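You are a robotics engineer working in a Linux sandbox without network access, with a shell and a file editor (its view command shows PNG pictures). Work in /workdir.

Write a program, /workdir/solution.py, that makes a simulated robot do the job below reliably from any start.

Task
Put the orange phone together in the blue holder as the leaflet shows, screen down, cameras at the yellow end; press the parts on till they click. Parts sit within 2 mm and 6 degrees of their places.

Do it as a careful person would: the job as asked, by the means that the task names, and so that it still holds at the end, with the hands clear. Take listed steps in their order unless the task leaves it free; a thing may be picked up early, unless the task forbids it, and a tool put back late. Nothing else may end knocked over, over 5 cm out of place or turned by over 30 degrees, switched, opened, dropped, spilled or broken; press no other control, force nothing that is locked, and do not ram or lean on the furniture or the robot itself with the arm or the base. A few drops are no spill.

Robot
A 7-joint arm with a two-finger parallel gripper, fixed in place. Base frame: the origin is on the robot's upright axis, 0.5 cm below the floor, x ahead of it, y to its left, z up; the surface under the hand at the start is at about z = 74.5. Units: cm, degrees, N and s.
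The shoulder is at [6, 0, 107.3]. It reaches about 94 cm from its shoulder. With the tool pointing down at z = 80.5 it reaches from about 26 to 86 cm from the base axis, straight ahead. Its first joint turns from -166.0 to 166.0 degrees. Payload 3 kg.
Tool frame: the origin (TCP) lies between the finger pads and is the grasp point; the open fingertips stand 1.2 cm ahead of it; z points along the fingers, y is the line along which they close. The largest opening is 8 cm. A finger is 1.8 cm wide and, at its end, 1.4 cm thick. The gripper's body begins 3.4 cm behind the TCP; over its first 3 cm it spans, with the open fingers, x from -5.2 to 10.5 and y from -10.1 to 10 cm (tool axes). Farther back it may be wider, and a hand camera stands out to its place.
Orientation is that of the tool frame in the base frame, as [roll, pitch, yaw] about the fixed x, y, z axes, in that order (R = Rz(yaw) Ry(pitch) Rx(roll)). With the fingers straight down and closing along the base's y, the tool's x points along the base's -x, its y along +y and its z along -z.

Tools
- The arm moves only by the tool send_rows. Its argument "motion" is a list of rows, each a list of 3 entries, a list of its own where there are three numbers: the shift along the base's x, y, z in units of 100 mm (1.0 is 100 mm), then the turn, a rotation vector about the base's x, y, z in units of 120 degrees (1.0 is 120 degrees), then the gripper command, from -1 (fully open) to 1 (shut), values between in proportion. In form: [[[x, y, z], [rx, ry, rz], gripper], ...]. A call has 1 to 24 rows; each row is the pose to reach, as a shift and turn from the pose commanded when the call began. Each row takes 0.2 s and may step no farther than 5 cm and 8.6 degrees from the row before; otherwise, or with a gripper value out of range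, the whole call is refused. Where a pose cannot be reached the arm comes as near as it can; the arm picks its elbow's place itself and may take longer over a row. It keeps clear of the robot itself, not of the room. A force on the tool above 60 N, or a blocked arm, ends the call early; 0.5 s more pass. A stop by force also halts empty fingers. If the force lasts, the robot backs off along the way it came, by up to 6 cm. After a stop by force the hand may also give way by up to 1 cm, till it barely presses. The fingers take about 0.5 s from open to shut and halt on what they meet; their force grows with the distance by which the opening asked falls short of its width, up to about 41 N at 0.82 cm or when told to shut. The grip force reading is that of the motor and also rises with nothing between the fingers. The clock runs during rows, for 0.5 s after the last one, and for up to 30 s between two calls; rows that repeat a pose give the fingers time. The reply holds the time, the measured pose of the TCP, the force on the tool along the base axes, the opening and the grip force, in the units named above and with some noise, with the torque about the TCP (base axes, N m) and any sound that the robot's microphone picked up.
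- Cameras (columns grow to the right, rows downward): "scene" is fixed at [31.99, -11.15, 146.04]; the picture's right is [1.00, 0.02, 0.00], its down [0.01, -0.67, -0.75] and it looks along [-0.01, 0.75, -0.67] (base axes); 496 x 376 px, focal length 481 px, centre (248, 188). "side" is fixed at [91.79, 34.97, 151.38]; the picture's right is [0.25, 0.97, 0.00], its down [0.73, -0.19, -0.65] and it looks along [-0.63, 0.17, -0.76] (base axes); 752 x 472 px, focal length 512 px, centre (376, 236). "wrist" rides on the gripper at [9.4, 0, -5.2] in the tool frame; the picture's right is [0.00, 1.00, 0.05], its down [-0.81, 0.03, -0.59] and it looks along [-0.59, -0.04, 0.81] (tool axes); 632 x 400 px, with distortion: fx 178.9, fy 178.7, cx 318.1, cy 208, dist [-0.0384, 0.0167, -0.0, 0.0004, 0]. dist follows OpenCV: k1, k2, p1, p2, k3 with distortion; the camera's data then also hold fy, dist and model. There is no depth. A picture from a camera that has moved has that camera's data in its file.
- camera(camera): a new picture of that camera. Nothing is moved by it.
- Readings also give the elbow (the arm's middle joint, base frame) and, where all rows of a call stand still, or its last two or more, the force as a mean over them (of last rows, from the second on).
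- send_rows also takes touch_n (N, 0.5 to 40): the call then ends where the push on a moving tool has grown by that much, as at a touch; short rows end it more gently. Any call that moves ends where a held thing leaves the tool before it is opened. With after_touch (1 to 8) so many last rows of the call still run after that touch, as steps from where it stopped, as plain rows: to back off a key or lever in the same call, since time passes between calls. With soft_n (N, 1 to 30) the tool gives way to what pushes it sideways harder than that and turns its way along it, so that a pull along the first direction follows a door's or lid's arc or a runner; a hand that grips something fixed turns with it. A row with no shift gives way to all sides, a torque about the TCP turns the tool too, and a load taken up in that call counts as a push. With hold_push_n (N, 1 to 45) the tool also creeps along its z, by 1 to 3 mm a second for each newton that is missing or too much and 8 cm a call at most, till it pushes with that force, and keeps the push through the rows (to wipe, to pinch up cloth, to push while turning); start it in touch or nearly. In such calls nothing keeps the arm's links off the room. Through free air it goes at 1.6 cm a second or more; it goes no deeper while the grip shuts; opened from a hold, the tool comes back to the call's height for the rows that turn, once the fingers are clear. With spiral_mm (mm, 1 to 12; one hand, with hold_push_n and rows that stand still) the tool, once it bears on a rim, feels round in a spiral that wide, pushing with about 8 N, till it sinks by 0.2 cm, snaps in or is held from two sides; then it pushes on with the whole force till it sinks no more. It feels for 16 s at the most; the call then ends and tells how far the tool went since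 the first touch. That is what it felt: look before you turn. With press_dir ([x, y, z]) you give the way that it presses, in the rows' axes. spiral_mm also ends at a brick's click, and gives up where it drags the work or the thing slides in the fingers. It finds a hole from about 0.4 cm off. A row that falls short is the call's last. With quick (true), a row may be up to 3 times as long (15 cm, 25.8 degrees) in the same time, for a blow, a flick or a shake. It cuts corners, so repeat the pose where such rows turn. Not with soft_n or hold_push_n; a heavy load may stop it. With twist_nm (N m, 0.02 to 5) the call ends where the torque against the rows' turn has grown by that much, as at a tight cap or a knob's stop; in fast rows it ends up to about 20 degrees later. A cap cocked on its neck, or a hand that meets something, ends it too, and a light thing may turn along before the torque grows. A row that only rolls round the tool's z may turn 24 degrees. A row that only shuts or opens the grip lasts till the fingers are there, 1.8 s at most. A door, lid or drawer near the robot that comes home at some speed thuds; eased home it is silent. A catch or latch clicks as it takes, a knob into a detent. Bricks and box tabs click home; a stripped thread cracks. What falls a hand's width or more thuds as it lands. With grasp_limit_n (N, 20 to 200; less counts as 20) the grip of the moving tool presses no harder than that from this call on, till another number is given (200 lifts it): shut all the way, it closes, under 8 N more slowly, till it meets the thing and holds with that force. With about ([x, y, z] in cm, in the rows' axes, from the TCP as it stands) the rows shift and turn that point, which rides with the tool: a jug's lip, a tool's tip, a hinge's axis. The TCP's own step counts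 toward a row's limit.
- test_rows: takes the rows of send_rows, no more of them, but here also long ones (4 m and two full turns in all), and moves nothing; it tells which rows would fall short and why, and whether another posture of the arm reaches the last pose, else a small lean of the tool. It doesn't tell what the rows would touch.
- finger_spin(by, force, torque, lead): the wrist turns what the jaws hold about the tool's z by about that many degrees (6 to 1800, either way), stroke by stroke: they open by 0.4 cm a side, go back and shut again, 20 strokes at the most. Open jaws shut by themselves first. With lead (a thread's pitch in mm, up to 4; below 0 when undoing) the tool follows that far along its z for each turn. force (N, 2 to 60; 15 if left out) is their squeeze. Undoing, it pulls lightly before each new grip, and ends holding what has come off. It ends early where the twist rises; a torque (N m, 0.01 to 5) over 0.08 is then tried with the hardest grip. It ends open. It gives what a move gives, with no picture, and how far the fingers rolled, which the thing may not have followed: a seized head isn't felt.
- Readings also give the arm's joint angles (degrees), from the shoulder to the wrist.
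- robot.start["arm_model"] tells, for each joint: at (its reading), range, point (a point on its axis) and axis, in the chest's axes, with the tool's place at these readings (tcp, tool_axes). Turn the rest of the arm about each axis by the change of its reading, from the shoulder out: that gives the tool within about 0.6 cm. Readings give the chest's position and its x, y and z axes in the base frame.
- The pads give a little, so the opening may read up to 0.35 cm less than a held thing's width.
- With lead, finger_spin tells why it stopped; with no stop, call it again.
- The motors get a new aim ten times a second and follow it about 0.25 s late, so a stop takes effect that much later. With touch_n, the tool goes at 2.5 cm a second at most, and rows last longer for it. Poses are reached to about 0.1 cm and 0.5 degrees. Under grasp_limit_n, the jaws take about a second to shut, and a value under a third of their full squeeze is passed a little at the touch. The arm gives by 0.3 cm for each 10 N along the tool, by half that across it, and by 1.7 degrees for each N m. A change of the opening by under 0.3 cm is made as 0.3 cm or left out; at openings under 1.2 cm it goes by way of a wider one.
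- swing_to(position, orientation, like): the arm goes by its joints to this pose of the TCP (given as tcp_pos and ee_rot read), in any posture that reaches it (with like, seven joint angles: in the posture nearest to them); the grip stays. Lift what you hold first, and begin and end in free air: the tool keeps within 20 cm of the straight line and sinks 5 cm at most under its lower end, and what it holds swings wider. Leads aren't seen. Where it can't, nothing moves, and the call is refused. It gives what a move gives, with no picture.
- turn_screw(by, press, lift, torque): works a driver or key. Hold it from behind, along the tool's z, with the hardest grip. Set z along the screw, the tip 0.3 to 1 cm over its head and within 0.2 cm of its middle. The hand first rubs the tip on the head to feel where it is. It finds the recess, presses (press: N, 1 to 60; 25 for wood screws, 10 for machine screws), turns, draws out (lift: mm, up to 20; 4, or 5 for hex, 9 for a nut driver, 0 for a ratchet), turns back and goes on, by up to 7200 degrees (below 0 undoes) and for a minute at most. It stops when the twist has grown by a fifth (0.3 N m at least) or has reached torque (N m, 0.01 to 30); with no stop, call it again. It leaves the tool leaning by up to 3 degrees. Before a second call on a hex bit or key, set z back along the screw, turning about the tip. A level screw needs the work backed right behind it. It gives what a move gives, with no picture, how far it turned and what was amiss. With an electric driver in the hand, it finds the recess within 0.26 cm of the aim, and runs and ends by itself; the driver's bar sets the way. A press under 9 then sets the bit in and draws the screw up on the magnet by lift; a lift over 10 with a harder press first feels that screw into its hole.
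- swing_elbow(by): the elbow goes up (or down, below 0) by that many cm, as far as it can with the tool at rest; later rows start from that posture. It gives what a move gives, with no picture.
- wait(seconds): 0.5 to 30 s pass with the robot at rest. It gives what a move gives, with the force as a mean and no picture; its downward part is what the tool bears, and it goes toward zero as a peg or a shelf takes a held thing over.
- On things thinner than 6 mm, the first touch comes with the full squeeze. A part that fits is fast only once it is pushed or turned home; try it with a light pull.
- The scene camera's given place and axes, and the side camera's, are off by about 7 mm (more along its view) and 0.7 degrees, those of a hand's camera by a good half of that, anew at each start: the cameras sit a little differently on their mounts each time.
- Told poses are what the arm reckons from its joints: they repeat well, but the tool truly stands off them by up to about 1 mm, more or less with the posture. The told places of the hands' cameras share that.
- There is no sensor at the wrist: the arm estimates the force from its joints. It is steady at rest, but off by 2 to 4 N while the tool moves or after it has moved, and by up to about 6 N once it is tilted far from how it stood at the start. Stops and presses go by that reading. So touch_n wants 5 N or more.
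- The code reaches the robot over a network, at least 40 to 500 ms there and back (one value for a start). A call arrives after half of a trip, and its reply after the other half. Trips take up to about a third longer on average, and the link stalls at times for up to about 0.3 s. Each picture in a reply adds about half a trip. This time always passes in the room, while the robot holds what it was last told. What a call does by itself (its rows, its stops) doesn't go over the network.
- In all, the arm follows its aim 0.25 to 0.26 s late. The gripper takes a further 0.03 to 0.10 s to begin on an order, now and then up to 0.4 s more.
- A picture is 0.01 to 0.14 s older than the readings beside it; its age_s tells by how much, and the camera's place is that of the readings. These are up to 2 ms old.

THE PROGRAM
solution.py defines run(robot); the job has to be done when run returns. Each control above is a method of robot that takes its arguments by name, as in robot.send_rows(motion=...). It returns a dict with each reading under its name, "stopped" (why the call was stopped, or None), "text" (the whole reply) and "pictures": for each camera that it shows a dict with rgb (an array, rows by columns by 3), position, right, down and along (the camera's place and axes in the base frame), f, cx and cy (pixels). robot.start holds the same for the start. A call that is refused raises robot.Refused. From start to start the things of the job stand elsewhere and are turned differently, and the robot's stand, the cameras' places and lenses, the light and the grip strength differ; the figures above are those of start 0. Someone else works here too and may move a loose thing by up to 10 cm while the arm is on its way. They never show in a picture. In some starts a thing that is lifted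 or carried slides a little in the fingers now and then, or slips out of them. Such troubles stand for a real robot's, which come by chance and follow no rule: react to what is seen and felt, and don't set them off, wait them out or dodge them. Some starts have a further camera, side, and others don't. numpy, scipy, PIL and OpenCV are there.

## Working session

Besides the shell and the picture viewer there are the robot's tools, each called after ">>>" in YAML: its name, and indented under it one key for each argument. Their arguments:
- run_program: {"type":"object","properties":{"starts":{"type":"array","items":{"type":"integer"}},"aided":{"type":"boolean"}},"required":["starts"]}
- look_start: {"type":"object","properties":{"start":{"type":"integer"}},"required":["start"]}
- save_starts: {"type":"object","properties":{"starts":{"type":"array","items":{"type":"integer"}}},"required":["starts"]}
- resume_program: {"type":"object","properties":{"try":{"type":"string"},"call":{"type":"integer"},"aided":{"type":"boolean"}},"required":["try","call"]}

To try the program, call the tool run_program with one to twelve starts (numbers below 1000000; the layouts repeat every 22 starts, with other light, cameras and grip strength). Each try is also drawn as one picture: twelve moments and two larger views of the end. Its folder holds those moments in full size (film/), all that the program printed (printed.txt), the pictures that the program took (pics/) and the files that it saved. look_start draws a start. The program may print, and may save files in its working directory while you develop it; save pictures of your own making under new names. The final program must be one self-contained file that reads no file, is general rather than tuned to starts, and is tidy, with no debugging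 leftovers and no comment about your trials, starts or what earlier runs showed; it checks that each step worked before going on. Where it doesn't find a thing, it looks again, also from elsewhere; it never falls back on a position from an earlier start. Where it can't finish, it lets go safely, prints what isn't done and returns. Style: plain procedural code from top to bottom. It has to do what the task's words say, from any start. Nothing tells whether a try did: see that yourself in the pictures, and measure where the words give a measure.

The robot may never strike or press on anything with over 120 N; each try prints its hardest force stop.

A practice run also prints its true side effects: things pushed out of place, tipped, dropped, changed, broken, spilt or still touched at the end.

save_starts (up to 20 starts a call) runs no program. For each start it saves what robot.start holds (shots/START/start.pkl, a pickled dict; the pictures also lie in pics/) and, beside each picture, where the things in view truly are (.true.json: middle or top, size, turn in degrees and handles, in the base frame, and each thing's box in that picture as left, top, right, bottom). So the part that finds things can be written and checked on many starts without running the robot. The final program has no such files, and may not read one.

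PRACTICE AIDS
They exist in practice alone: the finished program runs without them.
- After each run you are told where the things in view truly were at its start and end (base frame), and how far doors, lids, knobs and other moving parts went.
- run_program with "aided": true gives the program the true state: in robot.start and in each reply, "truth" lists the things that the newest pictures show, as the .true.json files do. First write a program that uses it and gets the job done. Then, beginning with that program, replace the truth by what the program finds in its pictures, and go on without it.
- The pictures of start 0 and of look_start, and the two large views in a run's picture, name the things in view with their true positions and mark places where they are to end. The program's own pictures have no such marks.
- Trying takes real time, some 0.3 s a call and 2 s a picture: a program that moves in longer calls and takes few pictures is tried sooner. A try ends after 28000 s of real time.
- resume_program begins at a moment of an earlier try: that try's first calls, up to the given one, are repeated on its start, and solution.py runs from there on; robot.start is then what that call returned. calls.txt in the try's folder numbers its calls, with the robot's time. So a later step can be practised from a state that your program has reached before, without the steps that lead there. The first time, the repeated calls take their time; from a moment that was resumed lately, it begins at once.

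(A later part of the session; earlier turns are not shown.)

```bash
cd /workdir && cat src/7_work.py
```

```text
# ---------------------------------------------------------------------------
# Looking for a part and for its seat
# ---------------------------------------------------------------------------

def seat_of(job, name):
    return job.phone @ make_pose(job.scale * np.array(PARTS[name].seat))


def miss_of(job, name, pose):
    """How far a part is from its seat: the shift in the phone's axes, and the turn."""
    miss = relative(seat_of(job, name), pose)
    return miss[:3, 3], wrap(yaw_of(miss), PARTS[name].period)


def phone_drawing(names):
    """The drawing of these parts put together."""
    return tuple(patch._replace(x=patch.x + x, y=patch.y + y, z=patch.z + z)
                 for name in names for x, y, z in [PARTS[name].seat] for patch in DRAWINGS[name])


def measure_phone(job, name):
    """Measure the phone anew around a part's seat, as it has play in the holder; give the views."""
    views = look_closely(job, seat_of(job, name)[:3, 3], yaw_of(job.phone) + 90,
                         max(radius_of(name), 2))
    share, pose = fit(views, phone_drawing(job.mounted), job.scale, job.phone,
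                      (0.1, 0.1, 0.001, 0.001, 0.001, 0.3), (3, 2, 1.5))
    if share > 0.3:
        job.phone = pose
    return views


def ground_under(job, name, pose):
    """The pose of the plane on which a part rests, whichever way up it lies."""
    return pose @ np.linalg.inv(lying(name, way_up(pose), job.scale)[0])


def explanations(job, views, name, ways, centre, tilted):
    """For each way up the best match (merit, confidence, pose) for a part near a point.

    A part is less likely to lie tilted the steeper it is, and overturned the wider it is.
    If it is overturned, it also has to stand out from what it lies on.
    """
    found = []
    for way in ways:
        merit, confidence, ground = locate(views, name, way, job.scale, centre, tilted)
        on_ground, size = lying(name, way, job.scale)
        doubt = 0.002 * tilt_of(ground)
        if way != UPRIGHT:
            standing_out = clearance(job, name, ground[None, :3, 3]) + size[2]
            doubt += 0 if 0.15 < standing_out < size[2] + 2.5 else 0.3
            merit -= 0.02 * np.median(size)
            confidence -= PLAIN_DOUBT
        if tilt_of(ground) < 3:
            ground = level_pose(ground[:3, 3], yaw_of(ground))
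        if ground[2, 3] < job.table + 0.27 * (not tilted):
            ground[2, 3] = job.table
        found.append((merit - doubt, confidence - doubt, ground @ on_ground))
    return found


def inspect(job, name, guess, margin):
    """Look closely for a part at a place. Gives the confidence that it is there, and its pose."""
    plan, centre = plan_to_seat(job, name, guess), ground_under(job, name, guess)[:3, 3]
    heading = heading_and_lean(plan.pick)[0] if plan else bearing(job, centre)
    views = look_closely(job, centre, heading, radius_of(name) + margin)
    if not views:
        return 0, guess
    for view in views:
        rule_out(view, known_tops(job, name))
    ways = ways_to_lie(name)
    merit, confidence, pose = max(explanations(job, views, name, ways, centre, False), key=first)
    if confidence < SURE + 0.15:
        ways = [way for way in ways if way in FLAT_WAYS]
        tilted = max(explanations(job, views, name, ways, centre, True), key=first)
        if tilted[0] > merit + (0.2 if confidence > SURE else 0):
            return tilted[1:]
    return confidence, pose


def confirm(job, name, guess):
    """The pose of a part if it is found near a guess, seen from right in front; else None."""
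    for margin in (0, 0, 2):
        confidence, pose = inspect(job, name, guess, margin)
        if confidence > SURE and distance(pose, guess) < 1.2:
            return pose
        if confidence < SURE - 0.15:
            break
        guess = pose
    return None


def find(job, name):
    """The pose of a part: where it was last, or else wherever it is found on the table."""
    last = job.places.get(name, job.holder)
    spots = table_spots(job, POSTS_ABOVE_TABLE / 2)
    near = np.append(last[:2, 3], spots[0, 2])
    guesses, tried = [(1, last)], []
    for spot in [near, *sorted(spots, key=lambda spot: np.linalg.norm(spot - near)), near]:
        if guesses:
            _, guess = max(guesses, key=lambda guess: guess[0] - 0.01 * distance(guess[1], last))
            pose = confirm(job, name, guess)
            if pose is not None:
                return pose
            tried.append(guess)
        seen = sightings(job, spot, [(name, way) for way in ways_to_lie(name)],
                         known_tops(job, name) + [pose[:3, 3] for pose in tried])
        guesses += [(confidence, pose) for confidence, _, pose in seen if confidence > 0.42]
        guesses = [guess for guess in guesses if all(distance(guess[1], t) > 1 for t in tried)]
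    raise Trouble(NOT_FOUND)


# ---------------------------------------------------------------------------
# Planning how to take a part
# ---------------------------------------------------------------------------
# pick and put are poses of the hand, held is the part's pose in the hand. It takes up a width
# between the fingers, or as little as least if it was gripped askew and turns as they close.

Plan = namedtuple("Plan", "pick put held width least")


def grip_pose(y, z, lean, roll=0):
    """The hand closing along x, with the fingertips about y and their lowest edge at z."""
    pose = hand_pose((0, 0, 0), 90, (lean, roll, 0))
    rise = FINGER_HALF_WIDTH * abs(np.sin(np.radians(lean)))
    pose[:3, 3] = (0, y + np.clip(lean / 30, -0.5, 0.5), z + rise) - TIP * pose[:3, 2]
    return pose


def fingertip_pose(job, point, yaw):
    """The hand with its fingertips on a point; if it has to lean, then with their lower edge."""
    for lean in (0, *range(4, 31, 2)):
        pose = hand_pose((0, 0, 0), yaw + 90, lean * direction(yaw))
        pose[:3, 3] = point - pose[:3, :3] @ (FINGER_HALF_WIDTH * (lean > 0), 0, TIP)
        if can_reach(job, raised(pose, -1)):
            return pose
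    raise Trouble("the holder is out of reach")


def fixtures(job):
    """The holder with the phone in it, and the posts on their plates: a pose and a drawing for each."""
    posts = [(pose, [Patch(0, 0, 0.65 * edge.width, 0.75 * edge.length, 0, -0.2, GREY),
                     Patch(0, 0, edge.width + 3, edge.length + 3, 0, -1.2, GREY)])
             for name, pose in job.posts.items() for edge in DRAWINGS[name][:1]]
    return [(job.holder, DRAWINGS["holder"] + HOLDER_STOPS),
            (job.phone, phone_drawing(job.mounted)), *posts]


def other_parts(job, name):
    """The loose parts but for this one: a pose and a drawing for each."""
    return [(pose, DRAWINGS[other]) for other, pose in job.places.items()
            if other not in (name, *job.mounted)]


def height_above(job, things, points, margin=0):
    """How high points are above these things, or else above the table."""
    heights = points[..., 2] - job.table
    for pose, patches in things:
        x, y, z = np.moveaxis(apply(np.linalg.inv(pose), points) / job.scale, -1, 0)
        for patch in patches:
            over = ((np.abs(x - patch.x) < patch.width / 2 + margin)
                    & (np.abs(y - patch.y) < patch.length / 2 + margin))
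            heights = np.where(over, np.minimum(heights, job.scale * (z - patch.z)), heights)
    return heights


def clearance(job, name, points, margin=0):
    """How far a set of points stays above all that is known to be on the table, but one part."""
    return height_above(job, fixtures(job) + other_parts(job, name), points, margin).min(-1)


def underside(pose, width):
    """Points under the hand and its fingertips, as they close on something this wide."""
    tips = [(x, side * (width / 2 + y), TIP) for side in (-1, 1)
            for x in (-0.85, -0.3, 0.3, 0.85) for y in (0.1, 0.7, 1.3, 1.9)]
    return apply(pose, np.concatenate([tips, HAND_BODY]))


def plan_to_seat(job, name, pose):
    """A grip that takes a part straight to its seat, as upright as can be; None if none does."""
    if way_up(pose) != UPRIGHT:
        return None
    part, seat = PARTS[name], seat_of(job, name)
    width = job.scale * DRAWINGS[name][0].width
    grips = [grip_pose(*job.scale * np.array(part.grip), lean) for lean in range(0, 31, 2)]
    for grip in [grip for grip in grips if can_reach(job, seat @ grip)][:3]:
        picks = [pose @ level_pose((0, 0, 0), turn) @ grip
                 for turn in range(0, 360, max(part.period, 15))]
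        for pick in sorted(picks, key=lambda pick: abs(wrist_turn(job, pick))):
            if can_reach(job, pick) and clearance(job, name, underside(pick, width)) > -0.1:
                return Plan(pick, seat @ grip, np.linalg.inv(grip), width, width)
    return None


def clutter(views, points):
    """How full of edges the views are at a grid of points."""
    tones = [shades(sample(view.image, project(view, points))) for view in views]
    return sum(np.linalg.norm(edge_field(image), axis=0).mean() for image in tones)


def free_spot(job, radius):
    """The emptiest place on the table in front of the holder."""
    middle = apply(job.holder, (0, -13 - radius, -job.scale * PAD_ABOVE_TABLE))
    views = look_at(job, middle, yaw_of(job.holder) + 90, 14, 26)
    shifts = [job.holder[:3, :3] @ (x, y, 0) for x, y in product(range(-9, 10, 3), (0, -3, -6))]
    area = middle + square_grid(radius + 2, 0.2)
    return middle + min(shifts, key=lambda by: clutter(views, area + by) + np.linalg.norm(by) / 1000)


def grip_places(job, name, way, hemmed_in):
    """Where the fingers can close on a part that lies this way up.

    Each is a turn, a distance from its middle, a height, and its width before and in the grip.
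    """
    part, (_, size) = PARTS[name], lying(name, way, job.scale)
    y, z = job.scale * np.array(part.grip)
    if abs(y) > 2:
        return [(turn, along, z if way == UPRIGHT else 0.06, size[0], size[0])
                for turn in (0, 180) for along in (-y, y)]
    circular, askew = period_of(name, way) == 1, hemmed_in and max(size) < 4
    places = []
    for turn in range(0, 360, 15 if circular or askew else 90):
        width, length = size[:2] if circular else np.abs([direction(turn), direction(turn + 90)]) @ size
        off_centre = 0.4 if askew else np.clip(length / 2 - 1.2, 0, 0.3 * length)
        if width < FULL_OPENING - 1:
            places += [(turn, along, min(z, 0.06), width, min(size[:2]) if askew else width)
                       for along in {-off_centre, 0, off_centre}]
    return places


def best_leaning(job, name, pose, spot, turn, along, low, width, least):
    """The plan for one place of the fingers in which the hand leans best, and how far it is off."""
    way, ground = way_up(pose), ground_under(job, name, pose)
    side, (_, size) = level_pose((0, 0, 0), turn), lying(name, way, job.scale)
    yaws = [bearing(job, spot) - turn] if way != UPRIGHT else [
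        yaw_of(job.holder) + yaw for yaw in (0, 45, -45, 90, -90, 135, 180)]
    for cost, lean, roll in sorted(
            (abs(lean - ROLLING_LEAN * (way != UPRIGHT)) + abs(roll) * (1 + width), lean, roll)
            for lean in range(-33, 34, 3) for roll in range(-21, 22, 3)):
        slope = width / 2 * abs(np.sin(np.radians(roll)))
        height = min(low + slope, max(low, size[2] / 4) - slope)
        pick = ground @ side @ grip_pose(along, height, lean, roll)
        for yaw in yaws if can_reach(job, pick) else []:
            place, settled = level_pose(spot, yaw), side @ grip_pose(along, height, lean)
            put = place @ settled
            if can_reach(job, put) and (way != UPRIGHT or plan_to_seat(job, name, place)):
                put = raised(put, max(0, -clearance(job, name, underside(put, width))))
                return Plan(pick, put, relative(ground @ settled, pose), width, least), cost
    return None, np.inf


def plan_to_table(job, name, pose):
    """A grip that brings a part to a free spot, to be taken anew or to be rolled over there.

    If the fingers have met something beside it, they now go where the pictures show room.
    """
    blocked, place = job.blocked, pose[:3, 3]
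    views = look_closely(job, place, bearing(job, place), radius_of(name)) if blocked else []
    spot, plans = free_spot(job, job.scale * radius_of(name)), []
    for turn, along, *rest in grip_places(job, name, way_up(pose), blocked):
        plan, cost = best_leaning(job, name, pose, spot, turn, along, *rest)
        if plan:
            cost += 6 * abs(np.sign(along) + (way_up(pose) != UPRIGHT)) + 10 * (plan.width - plan.least)
            cost += 300 * max(0, -0.1 - clearance(job, name, underside(plan.pick, plan.width)))
            cost += 100 * sum(abs(pick[:3, 1] @ plan.pick[:3, 1]) > 0.95
                              and distance(pick, plan.pick) < 1.2 for pick in blocked)
            for side in (-1, 1):
                tip = square_grid(1, 0.1) + (0, side * (plan.width / 2 + 1.3), TIP)
                cost += 500 * clutter(views, apply(plan.pick, tip))
            plans.append((cost, plan))
    if not plans:
        raise Trouble("it is out of reach")
    return min(plans, key=first)[1]


def footprint(job, name):
    """Points all over the underside and the top of the box round a part."""
    x, y, z = job.scale * size_of(name)
    return np.array(list(product(*(np.linspace(-a / 2, a / 2, int(3 * a) + 2) for a in (x, y)), (0, z))))


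def swung_to(job, pose, points):
    """The hand's poses over these points, if it goes there without turning its wrist."""
    turns = bearing(job, points) - bearing(job, pose[:3, 3])
    poses = np.tile(pose, (len(points), 1, 1))
    poses[:, :3, :3] = Rotation.from_euler("z", turns[:, None], True).as_matrix() @ pose[:3, :3]
    poses[:, :2, 3] = points[:, :2]
    return poses


def summed_risk(risk, start):
    """For each cell of a map the least risk that adds up on a way there from the start cell."""
    total = np.full(risk.shape, np.inf)
    total.flat[start] = 0
    cross = cv2.getStructuringElement(cv2.MORPH_CROSS, (3, 3))
    for _ in range(2 * len(risk)):
        total = np.minimum.reduce([total, cv2.erode(total, cross) + risk,
                                   cv2.erode(total, None) + 1.41 * risk])
    return total


def way_back(total, cell):
    """The cells that lead from one cell to the start of a map of summed risk."""
    neighbours = np.add.outer(len(total) * np.arange(-1, 2), np.arange(-1, 2)).ravel()
    cells = [cell]
    while total.flat[cells[-1]] > 0:
        cells.append(min((cells[-1] + neighbours) % total.size, key=total.item))
    return cells


def safest_route(job, name, plan):
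    """Hand poses that carry a part low, and round the other things rather than over them.

    The hand goes out to a free spot, turns there, and goes on to where it puts the part.
    """
    cell, held = 0.5, apply(plan.held, footprint(job, name))
    grid = square_grid(35, cell) + (*(plan.pick + plan.put)[:2, 3] / 2, job.table + 0.55)
    danger = (2.5 / radius_of(name) * (height_above(job, fixtures(job), grid, 0.7) < 0)
              + 8 * (height_above(job, other_parts(job, name), grid, 0.7) < 0))
    danger += cv2.GaussianBlur(danger, (0, 0), 2)
    points, risks = grid.reshape(-1, 3), []
    for pose in [plan.pick] + path(job, plan.pick, plan.put, np.inf):
        shadow = np.zeros((61, 61), np.uint8)
        columns, rows, _ = 30 + np.int32(np.round(pose[:3, :3] @ held.T / cell))
        shadow[rows, columns] = 1
        poses = swung_to(job, pose, points)
        barred = np.maximum(1.5 - leaflet_gap(job, poses), overreach(job, poses)).clip(0)
        risks.append(1 + cv2.dilate(danger, shadow) + 300 * barred.reshape(danger.shape))
    ends = plan.pick, plan.put
    totals = [summed_risk(risk, np.linalg.norm(points - end[:3, 3], axis=1).argmin())
              for risk, end in zip((risks[0], risks[-1]), ends)]
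    turning_spot = (sum(totals) + sum(risks)).argmin()
    out, back = ([end, *swung_to(job, end, points[way_back(total, turning_spot)[::3][::-1]])]
                 for total, end in zip(totals, ends))
    poses = out + path(job, out[-1], back[-1], 3) + back[-2::-1]
    levels = []
    for pose in poses:
        lowest = np.concatenate([underside(pose, plan.width), apply(pose, held)])
        levels.append(pose[2, 3] + max(0.8 - clearance(job, name, lowest, 0.7),
                                       job.table + 2.9 - lowest[:, 2].min()))
    levels = ndimage.grey_dilation(levels, structure=(-6, -4, -2, 0, 0, 0, 0, 0, -2, -4, -6))
    return [raised(pose, level - pose[2, 3]) for pose, level in zip(poses, levels)]


# ---------------------------------------------------------------------------
# Handling a part
# ---------------------------------------------------------------------------

def take(job, plan):
    """Grip a part. Gives the plan, corrected by where the fingers have really got it."""
    job.opening = plan.width + 1.0
    travel(job, plan.pick)
    move(job, raised(plan.pick, 1.0), step=0.5, touch_n=10)
    for gap in (1.0, 0.35):
        job.opening, short = plan.width + gap, 0
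        if feel_down(job, plan.pick) and feel_down(job, plan.pick):
            short = max(job.pose[2, 3] - plan.pick[2, 3], 0)
            shift(job, (0, 0, 0.15), (0, 0, 0.3))
        if short < 0.2:
            break
        move(job, raised(plan.pick, short + 0.8))
    else:
        job.blocked.append(plan.pick)
        raise Trouble("the fingers met something beside it")
    settle(job, raised(plan.pick, short), (0.1, 0.1, 0.04))
    job.holding, job.blocked = plan, []
    set_opening(job, max(plan.least - 1.2, 0))
    error = make_pose(relative(plan.pick, job.pose)[:3, 3] * (1, 0, 1))
    return plan._replace(put=plan.put @ error, held=relative(error, plan.held))


def wiggle(job, radius):
    """Bear down lightly and circle, so that what is under the fingers finds its way in."""
    down = np.array([0, 0, -0.25])
    shift(job, *(down + radius * direction(angle) for angle in range(0, 541, 30)), down, down / 2)


def put_in(job, name, plan):
    """Lower a part into its seat, as far as the fingers can go."""
    lift = job.scale * PARTS[name].lift
    move(job, raised(plan.put, 0.7), step=1.0, rest=1)
    settle(job, raised(plan.put, 0.7), (0.03, 0.03, 0.1))
    if not feel_down(job, raised(plan.put, lift or 0.27)):
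        settle(job, raised(plan.put, lift or 0.27))
        if not lift:
            feel_down(job, make_pose(0.2 * downward(job)) @ plan.put)
    for radius in (0.15, 0.25, 0.4):
        if job.pose[2, 3] > plan.put[2, 3] + max(lift + 0.15, 0.22) and not job.clicks:
            wiggle(job, radius)


def put_down(job, plan):
    """Lower a part onto the table."""
    move(job, raised(plan.put, 1.0), step=0.5, touch_n=10)
    feel_down(job, raised(plan.put, -0.6))


def roll_over(job, name, plan):
    """Lay the hand back so that the part in it turns by a quarter or more, and lower it."""
    heading, _ = heading_and_lean(plan.put)
    corners = apply(plan.held, footprint(job, name))
    upside_down = way_up(plan.put @ plan.held) == UPSIDE_DOWN
    poses = []
    for angle in range(4, 113 if upside_down else 83, 6):
        pose = make_pose(turn=angle * direction(heading + 90)) @ plan.put
        pose[:3, 3] = plan.put[:3, 3]
        hand, part = (clearance(job, name, points, 0.7)
                      for points in (underside(pose, plan.width), apply(pose, corners)))
        if angle < 90 or part < hand + 1:
            poses.append(raised(pose, -min(hand, part)))
    follow(job, [raised(pose, 2) for pose in poses])
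    feel_down(job, poses[-1])


def let_go(job):
    """Ease the grip, open the fingers bit by bit until they pinch nothing, and draw the hand up."""
    job.holding, width = None, job.reading["opening"]
    for slack in (-0.3, 0.1):
        set_opening(job, max(width + slack, 0))
    for _ in range(3):
        set_opening(job, 1.15 * width + 0.38)
        width = job.reading["opening"]
        if job.reading["grasp_force"] < 6:
            break
    if tilt_of(job.pose) > 45:
        job.opening = FULL_OPENING
        move(job, job.pose @ make_pose((1, 0, -7)), step=0.7)
    move(job, above_parts(job, raised(job.pose, 1)), step=0.7)


def carry(job, name, pose, aside=False):
    """Bring a part to its seat (True), or else to a place from where it can go there (False)."""
    direct = None if aside or job.blocked else plan_to_seat(job, name, pose)
    plan = direct or plan_to_table(job, name, pose)
    job.clicks = 0
    try:
        plan = take(job, plan)
        route = safest_route(job, name, plan)
        if not follow(job, path(job, job.pose, route[0], 0.7) + route + route[-1:]):
            raise Trouble("the hand was stopped on its way")
        if direct:
            put_in(job, name, plan)
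        elif way_up(pose) != UPRIGHT and plan.put[2, 0] < -0.33:
            roll_over(job, name, plan)
        else:
            put_down(job, plan)
    except Trouble:
        if job.holding:
            feel_down(job, raised(job.pose, -10))
        raise
    finally:
        pose = job.pose @ plan.held
        job.places[name] = raised(pose, -max(0, clearance(job, name, pose[None, :3, 3]) - 0.2))
        let_go(job)
    return direct is not None


def set_aside(job, name):
    """Take a part out of its seat and lay it on the table."""
    for _ in range(4):
        job.places[name] = pose = find(job, name)
        if not covers(job, "holder", job.holder, pose[:3, 3]):
            return
        try:
            carry(job, name, pose, aside=True)
        except Trouble as trouble:
            print(f"{name}: {trouble}")
    raise Trouble(f"the {name} could not be taken out again")


def touch(job, place, press):
    """Set the fingertips on a part that lies at a place. Gives how much higher than that it is."""
    *spot, opening = job.scale * np.array(press)
    pose = fingertip_pose(job, apply(place, spot), yaw_of(job.phone))
    job.opening = opening
    travel(job, pose)
    move(job, raised(pose, 0.8), step=0.5, touch_n=10)
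    for _ in range(2):
        if job.pose[2, 3] > pose[2, 3] + 0.15:
            feel_down(job, raised(pose, -0.5))
    return job.pose[2, 3] - pose[2, 3]


def push(job, force):
    """Press down harder and harder, to just past a click or to this force, and ease off.

    Gives how far the fingertips sank.
    """
    clicks, height, total = job.clicks, job.pose[2, 3], np.zeros(3)
    for _ in range(14):
        felt, clicked = np.array(job.reading["contact_force"]), job.clicks > clicks
        step = np.clip((force - felt[2]) / 30, 0.2, 0.5) * downward(job) + 0.008 * felt * (1, 1, 0)
        shift(job, step / 2, step)
        total += step
        if clicked or job.reading["contact_force"][2] > force or job.reading["stopped"]:
            break
    sunk = height - job.pose[2, 3]
    if not job.reading["stopped"]:
        shift(job, *np.outer((-0.3, -0.6, -1, -1), total))
    return sunk


def sideways_misses(job, name, pose):
    """How far to a side of its place a part lies, at each spot at which it is pressed."""
    spots = job.scale * np.array(PARTS[name].presses)[:, :3]
    return np.abs(apply(relative(seat_of(job, name), pose), spots) - spots)[:, 0]


def nudge(job, name, pose):
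    """Slide and turn a part that lies just off its seat into it, under the fingertips.

    On a part with a catch they barely bear, so that it doesn't click on the way.
    """
    part, seat, ((x, y, z), turn) = PARTS[name], seat_of(job, name), miss_of(job, name, pose)
    index, depth = (-1, 0.05) if part.catch else (sideways_misses(job, name, pose).argmax(), 0.2)
    *spot, job.opening = job.scale * np.array(part.presses[index])
    end = fingertip_pose(job, apply(seat, spot), yaw_of(job.phone))
    turn -= np.clip(turn, -1.2 / radius_of(name), 1.2 / radius_of(name))
    start = seat @ level_pose((x, y, max(z - 0.2, 0)), turn) @ relative(seat, end)
    travel(job, start)
    move(job, raised(start, 0.5), step=0.5, touch_n=10)
    settle(job, raised(start, 0.5))
    follow(job, [make_pose(depth * downward(job)) @ pose
                 for pose in [start] * 2 + path(job, start, end, 0.05) + [end]])
    if job.pose[2, 3] > end[2, 3] + 0.18 and not job.clicks:
        wiggle(job, 0.2)
    move(job, above_parts(job, job.pose), step=0.7)


def lies_within(job, name, pose, shift_limit, turn_limit):
    miss, turn = miss_of(job, name, pose)
    return way_up(pose) == UPRIGHT and np.hypot(*miss[:2]) < shift_limit and abs(turn) < turn_limit


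def straighten(job, name):
    """See that a part lies true before it is pressed: its catch would also hold it askew."""
    for _ in range(2):
        views = [] if job.clicks or not PARTS[name].catch else measure_phone(job, name)
        if not views:
            return
        _, confidence, pose = locate(views, name, UPRIGHT, job.scale, seat_of(job, name)[:3, 3], False)
        if confidence < SURE or lies_within(job, name, pose, *TRUE_ENOUGH):
            return
        if not lies_within(job, name, pose, *NEAR_ENOUGH_TO_NUDGE):
            raise Trouble("it lies beside its seat")
        nudge(job, name, pose)


def is_seen_in_seat(job, name):
    pose = find(job, name)
    return lies_within(job, name, pose, 0.25, 3) and max(sideways_misses(job, name, pose)) < 0.125


def press_home(job, name):
    """Press a part that lies in its seat, and make sure that it is home."""
    part = PARTS[name]
    for press in part.presses:
        height = touch(job, seat_of(job, name), press)
        seated = -0.25 < height < 0.3
        if seated:
            height -= push(job, FIRM_PUSH if part.catch else LIGHT_PUSH)
        move(job, above_parts(job, job.pose), step=0.7)
        if not seated or (height > 0.12 and not part.catch):
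            raise Trouble("it does not lie in its seat")
    if part.catch and not job.clicks:
        raise Trouble("it did not click")
    if not part.catch and not is_seen_in_seat(job, name):
        raise Trouble("it lies beside its seat")


def open_catches(job):
    return sum(PARTS[name].catch for name in job.mounted) - job.catches


def close_catches(job):
    """Where a catch has popped open, press the parts again, the latest first, until all hold.

    Gives the part that clicks each time and yet doesn't hold, if there is one.
    """
    for name in [name for name in job.mounted[::-1] if PARTS[name].catch]:
        clicks = []
        while open_catches(job) > 0 and all(clicks):
            if len(clicks) == 3:
                return name
            touch(job, seat_of(job, name), PARTS[name].presses[-1])
            push(job, FIRM_PUSH)
            move(job, above_parts(job, job.pose), step=0.7)
            clicks.append(job.clicks)
            job.clicks = 0
    return None


def mount(job, name):
    """Get a part into its seat and press it home."""
    nudged, troubles = False, []
    for _ in range(14):
        try:
            if job.mounted:
                measure_phone(job, name)
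            job.places[name] = pose = find(job, name)
            nudged = (lies_within(job, name, pose, *NEAR_ENOUGH_TO_NUDGE)
                      and (job.clicks or not nudged))
            if nudged:
                nudge(job, name, pose)
            elif not carry(job, name, pose):
                continue
            straighten(job, name)
            press_home(job, name)
            job.mounted.append(name)
            job.clicks = 0
            return
        except Trouble as trouble:
            print(f"{name}: {trouble}")
            troubles.append(str(trouble))
            if troubles.count(NOT_FOUND) == 2:
                break
    raise Trouble(f"the {name} could not be put in")


def mount_battery(job):
    """Put the battery in over the loose strip. If the strip holds it up, it comes out again."""
    for attempt in range(4):
        if attempt:
            job.mounted.remove("battery")
            set_aside(job, "battery")
        if attempt or not is_seen_in_seat(job, "flex strip"):
            job.mounted.remove("flex strip")
            mount(job, "flex strip")
        mount(job, "battery")
        if close_catches(job) != "battery":
            return
    raise Trouble("the battery does not stay in")


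def assemble(job):
    """Put the parts in, in the order of the leaflet."""
    for name in PARTS:
        if name == "battery":
            mount_battery(job)
        else:
            mount(job, name)
            close_catches(job)
        if name == "screen frame":
            job.phone = calibrate(job, name, job.phone)
    if open_catches(job) > 0:
        raise Trouble("a catch has popped open and did not take again")


def run(robot):
    job = begin(robot)
    try:
        find_holder(job)
        find_leaflet(job)
        feel_holder(job)
        job.phone = job.holder = calibrate(job, "holder", job.holder)
        survey(job)
        assemble(job)
    except (Trouble, robot.Refused) as trouble:
        missing = [name for name in PARTS if name not in job.mounted]
        print(f"Not done: {trouble}. Parts not in the phone: {', '.join(missing) or 'none'}.")
    move(job, raised(job.pose, 10))
```

```bash
cd /workdir && cat src/1_head.py src/2_parts.py src/3_geom.py
```

```text
"""Put the orange phone together in the blue holder, in the order of the leaflet.

Lengths are in cm, angles in degrees, forces in N. A pose is a 4 x 4 matrix.
"""
from collections import namedtuple
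from functools import lru_cache
from itertools import product
from types import SimpleNamespace

import cv2
import numpy as np
from scipy import fft, ndimage
from scipy.optimize import least_squares
from scipy.spatial.transform import Rotation

# ---------------------------------------------------------------------------
# What the things look like
# ---------------------------------------------------------------------------
# A drawing is a list of level patches at nominal size, painted in order; the first is the
# outline. x runs across the phone, y toward its camera end, z up from the part's underside.
# A patch with a wall is the top of a block that high. Only sharp patches are used to measure.

Patch = namedtuple("Patch", "x y width length radius z colour wall sharp", defaults=(0, True))

BLACK, DARK, GREY, STEEL, WHITE = ((v, v, v) for v in (25, 50, 100, 140, 205))
GREEN, BLUE, NAVY = (50, 105, 60), (40, 70, 135), (25, 30, 75)
GOLD, YELLOW, AMBER = (190, 155, 70), (205, 175, 25), (200, 135, 20)
ORANGE, RUST, COPPER, RED = (205, 100, 25), (164, 80, 20), (190, 115, 65), (185, 45, 35)


def disc(x, y, diameter, z, colour, wall=0, sharp=True):
    return Patch(x, y, diameter, diameter, diameter / 2, z, colour, wall, sharp)


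def socket(x, y, width, length):
    """A socket of the main board: bright rim, dark floor and gold contact."""
    return [Patch(x, y, width + 0.3, length + 0.3, 0, 0.3, STEEL, sharp=False),
            Patch(x, y, width + 0.1, length + 0.1, 0, 0.24, DARK, sharp=False),
            Patch(x, y, 0.58 * width, 0.16, 0, 0.24, GOLD)]


SHELL_HOLES = (Patch(-0.99, 5.52, 3.0, 1.45, 0.3, 1.15, DARK), disc(0, 2.55, 1.0, 1.15, GREY))

DRAWINGS = {
    "holder": (
        Patch(0, 0, 8.7, 17.8, 0.8, -1.5, BLUE, 0.6, False),
        Patch(0, 8.25, 7.6, 0.9, 0.2, -1.5, YELLOW, sharp=False),
        disc(-4.78, 0, 0.76, -1.78, WHITE),
        disc(4.78, 0, 0.76, -1.78, WHITE),
        Patch(0, 0, 4.48, 12.8, 0.3, 0, DARK),
        Patch(0, 7.2, 4.0, 0.7, 0, 0.5, YELLOW, sharp=False)),
    "screen frame": (
        Patch(0, 0, 6.0, 13.6, 0.9, 0.4, DARK, 0.4, False),
        Patch(0, 0, 5.65, 13.15, 0.8, 0.4, STEEL, sharp=False),
        Patch(0, -1.08, 5.5, 6.1, 0, 0.6, DARK, sharp=False),
        Patch(0, -1.08, 5.65, 4.2, 0, 0.4, STEEL, sharp=False),
        Patch(0, -1.08, 5.2, 5.8, 0, 0.4, GREY, sharp=False),
        Patch(-1.65, -1.08, 1.515, 5.225, 0, 0.4, WHITE),
        Patch(1.65, -1.08, 1.515, 5.225, 0, 0.4, WHITE),
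        Patch(0, -1.08, 1.17, 5.86, 0, 0.4, DARK),
        Patch(-0.95, 3.94, 1.8, 1.92, 0.2, 0.4, COPPER),
        disc(1.055, 5.66, 0.43, 0.4, DARK)),
    "charge board": (
        Patch(0, 0, 5.4, 2.2, 0.5, 0.24, BLUE, 0.24),
        disc(-1.525, -0.27, 1.5, 0.34, STEEL),
        disc(-1.525, -0.27, 1.3, 0.34, BLUE),
        Patch(1.56, -0.28, 1.9, 1.7, 0, 0.34, STEEL, sharp=False),
        Patch(1.56, -0.28, 1.7, 1.5, 0, 0.34, BLUE, sharp=False),
        Patch(0, 0.65, 1.4, 0.65, 0, 0.3, NAVY, sharp=False),
        Patch(0, 0.65, 0.72, 0.16, 0, 0.24, GOLD),
        Patch(0, -0.77, 0.85, 0.65, 0, 0.57, STEEL, sharp=False)),
    "main board": (
        Patch(0, 0, 5.4, 4.4, 0.5, 0.24, GREEN, 0.24),
        *socket(-1.72, 1.22, 1.3, 1.3), *socket(-0.15, 1.22, 1.1, 1.1),
        *socket(1.68, 1.22, 1.5, 0.9), *socket(-1.11, -0.5, 2.4, 1.4),
        *socket(1.415, -0.5, 1.6, 1.4),
        Patch(0, -1.8, 1.45, 0.7, 0, 0.3, BLACK, sharp=False),
        Patch(0, -1.8, 0.72, 0.16, 0, 0.24, GOLD)),
    "flex strip": (
        Patch(0, 0, 1.1, 6.0, 0, 0.06, AMBER),
        *[Patch(0, y, 1.2, 0.53, 0, 0.72, STEEL, 0.3) for y in (-3.58, 3.58)],
        *[Patch(0, y, 1.1, 0.42, 0, 0.72, AMBER) for y in (-3.15, 3.15)]),
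    "earpiece": (
        Patch(0, 0, 1.5, 0.9, 0, 0.42, BLACK, 0.42),
        Patch(0, 0, 1.22, 0.58, 0.24, 0.44, WHITE),
        Patch(0, 0, 0.9, 0.36, 0, 0.44, STEEL, sharp=False)),
    "memory module": (
        Patch(0, 0, 1.6, 1.4, 0, 0.36, STEEL, 0.36),
        *[Patch(x, y, 0.11, 0.3, 0, 0.36, BLACK) for x in (-0.4, 0, 0.4) for y in (-0.3, 0.3)]),
    "heat spreader": (
        Patch(0, 0, 2.4, 1.4, 0, 0.3, COPPER, 0.3),),
    "small camera": (
        Patch(0, 0, 1.1, 1.1, 0, 0.42, STEEL, 0.42, False),
        Patch(0, 0, 1.0, 1.0, 0.1, 0.46, GOLD),
        disc(0, 0, 0.68, 0.58, BLACK, 0.12),
        disc(0, 0, 0.45, 0.6, NAVY, sharp=False)),
    "large camera": (
        Patch(0, 0, 1.3, 1.3, 0, 0.42, STEEL, 0.42, False),
        Patch(0, 0, 1.2, 1.2, 0.15, 0.46, DARK),
        disc(0, 0, 0.6, 0.6, NAVY)),
    "loudspeaker": (
        Patch(0, 0, 1.6, 1.4, 0, 0.48, WHITE, 0.48),
        Patch(0, 0, 1.24, 1.04, 0.31, 0.5, DARK),
        Patch(0, 0, 0.81, 0.62, 0.28, 0.52, STEEL)),
    "vibration motor": (
        disc(0, 0, 1.2, 0.42, STEEL, 0.42, False),
        disc(0, 0, 0.9, 0.45, RED)),
    "battery": (
        Patch(0, 0, 5.16, 5.76, 0, 0.56, YELLOW, 0.56),
        Patch(0, -0.085, 5.16, 5.16, 0, 0.56, WHITE),
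        *[Patch(*mark, 0, 0.56, STEEL, sharp=False) for mark in (
            (0.3, -2.1, 0.85, 0.7), (1.55, -1.92, 0.8, 0.8), (0, 0.58, 2.4, 0.3),
            (-1.85, 0.58, 0.7, 0.4), (-1.45, 2.2, 1.4, 0.2), (1.35, 2.2, 1.4, 0.2))]),
    "charging coil": (
        Patch(0, 0, 5.56, 4.0, 0.1, 0.44, BLACK),
        disc(0, 0, 3.52, 0.45, COPPER),
        disc(0, 0, 1.45, 0.45, BLACK)),
    "back shell": (
        Patch(0, 0, 6.0, 13.6, 0.9, 1.15, RUST, 1.0),
        Patch(0, 0, 5.94, 13.54, 0.87, 1.15, ORANGE), *SHELL_HOLES),
    "fingerprint reader": (
        disc(0, 0, 1.4, 0.36, STEEL, 0.2, False),
        disc(0, 0, 1.12, 0.38, BLACK)),
    "lens cover": (
        Patch(0, 0, 3.5, 2.0, 0.5, 0.38, BLACK, 0.22),
        *[disc(x, 0, d, 0.41, colour) for x in (-0.785, 0.785)
          for d, colour in ((1.02, STEEL), (0.83, NAVY))]),
}
HOLDER_STOPS = (*[Patch(x, y, 0.6, 1.3, 0, 0.5, BLUE) for x in (-3.4, 3.4) for y in (-5, 5)],
                Patch(0, -7.2, 4.0, 0.7, 0, 0.5, BLUE))

# ---------------------------------------------------------------------------
# How they go together
# ---------------------------------------------------------------------------
# The parts in the order of the leaflet, at nominal size.
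#   seat     its place in the phone
#   period   the turn after which it is the same again
#   grip     y and z of the fingertips on it; they always close across the phone
#   lift     how far above the seat it is let go, where neighbours are under the fingers
#   presses  x, y and z of the spots at which it is pressed home, and the opening for that
#   catch    whether it clicks; the others just lie in their seats

Part = namedtuple("Part", "seat period grip lift presses catch", defaults=(True,))

PARTS = {
    "screen frame": Part((0, 0, 0), 360, (-0.6, 0), 0, [(0, -0.6, 0.4, 0)], False),
    "charge board": Part((0, -5.35, 0.4), 360, (0, 0), 0.14, [(0, 0, 0.34, 1.5)]),
    "main board": Part((0, 4.25, 0.4), 360, (-1.0, 0), 0, [(0, 0, 0.38, 0)]),
    "flex strip": Part((0, -1.1, 0.4), 180, (3.5, 0.42), 0,
                       [(0, -3.6, 0.7, 0), (0, 3.6, 0.7, 0)], False),
    "earpiece": Part((1.68, 5.47, 0.64), 180, (0, 0.12), 0, [(0, 0, 0.46, 0)]),
    "memory module": Part((1.415, 3.75, 0.64), 180, (0.1, 0.1), 0, [(0, 0.1, 0.4, 0)]),
    "heat spreader": Part((-1.11, 3.75, 0.64), 180, (0.1, 0.03), 0.4, [(0, 0.1, 0.33, 0)]),
    "large camera": Part((-1.72, 5.47, 0.64), 90, (0.1, 0.13), 0, [(-0.1, 0, 0.6, 0)]),
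    "small camera": Part((-0.15, 5.47, 0.64), 90, (0.1, 0.16), 0.47, [(0.4, 0, 0.6, 0)]),
    "loudspeaker": Part((1.56, -5.63, 0.64), 180, (-0.4, 0.2), 0.17, [(0.3, -0.15, 0.52, 0)]),
    "vibration motor": Part((-1.525, -5.62, 0.64), 1, (-0.4, 0.16), 0.21, [(-0.35, -0.2, 0.45, 0)]),
    "battery": Part((0, -1.1, 0.5), 360, (0, 0.08), 0,        # the strip's plugs come first
                    [(0, -3.65, 0.63, 0), (0, 3.65, 0.63, 0), (0, 0, 0.56, 0)]),
    "charging coil": Part((0, -1.1, 0.75), 180, (0, 0.04), 0, [(0, 0, 0.44, 0)]),
    "back shell": Part((0, 0, 0.3), 360, (-0.6, 0.2), 0, [(0, 0, 1.15, 0)]),
    "fingerprint reader": Part((0, 2.53, 1.33), 1, (0, 0.12), 0, [(0, 0, 0.42, 0)]),
    "lens cover": Part((-0.97, 5.52, 1.33), 180, (0, 0.12), 0, [(0, 0, 0.44, 0)]),
}

# The ways in which a part can lie, each as the turn that takes it there.
UPRIGHT, UPSIDE_DOWN = FLAT_WAYS = (0, 0, 0), (180, 0, 0)
WAYS_UP = (*FLAT_WAYS, (90, 0, 0), (0, 90, 0), (-90, 0, 0), (0, -90, 0))

# ---------------------------------------------------------------------------
# The robot and the workplace
# ---------------------------------------------------------------------------

TIP = 1.2                   # the fingertips stand this far ahead of the tool's origin
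FINGER_HALF_WIDTH = 0.9
FULL_OPENING = 8.0
FINGER_STEPS = ((-0.1, 1.5, 1.3), (0, 2.5, -0.4), (0, 5, -1.4))    # from y, to y, as far as z
LONGEST_FOCUS = 210         # in pixels

HAND_CORNERS = np.array([(x, side * y, z) for side in (-1, 1) for x, y, z in (
    (0.9, 5.4, TIP), (-0.9, 5.4, TIP), (2.2, 10.1, -3.4), (-2.2, 10.1, -3.4),
    (-5.2, 3, -3.4), (11.5, 2.5, -3.4), (13.5, 2.5, -6))])
HAND_BODY = np.array([*product(range(-2, 3), range(-10, 11), [-3.2]),
                      *product((-5.4, -4.2, -3), range(-2, 3), [-4.1]),
                      *product(range(3, 13), range(-2, 3), [-4.9]),
                      *product([-6], range(-4, 5), range(-28, -11))])
HAND_LENGTH, WRIST_OFFSET = 21.0, 8.8
ARM_SPAN = (30, 71.0)       # from shoulder to wrist, short of fully bent and fully stretched
WRIST_RANGE = (-112, 202)
ROLLING_LEAN = 27           # as far as the hand can lean toward its camera over the table
LEAFLET_HALF_WIDTH = 27
SURE = 0.6                  # the confidence from which a close look counts as having found a part
PLAIN_DOUBT = 0.12          # taken off it for the plain faces, which other things resemble
TRUE_ENOUGH, NEAR_ENOUGH_TO_NUDGE = (0.16, 3.5), (0.6, 15)      # shift and turn from the seat
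FIRM_PUSH, LIGHT_PUSH = 48, 28
TABLE_HEIGHT = 74.3         # roughly; the true height is felt
PAD_ABOVE_TABLE = 2.24      # the holder's pad
POSTS_ABOVE_TABLE = 1.55    # the posts on which the parts are laid out

NOT_FOUND = "it was not found"


class Trouble(Exception):
    """A step did not work."""


# ---------------------------------------------------------------------------
# Geometry
# ---------------------------------------------------------------------------

def make_pose(position=(0, 0, 0), turn=(0, 0, 0)):
    """The pose at this position, turned by this rotation vector."""
    pose = np.eye(4)
    pose[:3, :3] = Rotation.from_rotvec(np.radians(turn)).as_matrix()
    pose[:3, 3] = position
    return pose


def level_pose(position, yaw=0):
    return make_pose(position, (0, 0, yaw))


def raised(pose, height):
    return make_pose((0, 0, height)) @ pose


def apply(pose, points):
    return np.asarray(points, float) @ pose[:3, :3].T + pose[:3, 3]


def relative(base, pose):
    return np.linalg.inv(base) @ pose


def distance(pose, other):
    return np.linalg.norm(pose[:3, 3] - other[:3, 3])


def turn_between(start, end):
    return np.degrees(Rotation.from_matrix(end[:3, :3] @ start[:3, :3].T).as_rotvec())


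def yaw_of(pose):
    return np.degrees(np.arctan2(pose[1, 0], pose[0, 0]))


def tilt_of(pose):
    return np.degrees(np.arccos(min(1, abs(pose[2, 2]))))


def wrap(angle, period=360):
    return (angle + period / 2) % period - period / 2


def direction(yaw):
    return np.array([np.cos(np.radians(yaw)), np.sin(np.radians(yaw)), 0])


def unit(vectors):
    return vectors / (np.linalg.norm(vectors, axis=-1, keepdims=True) + 1e-9)


def first(items):
    return items[0]
```

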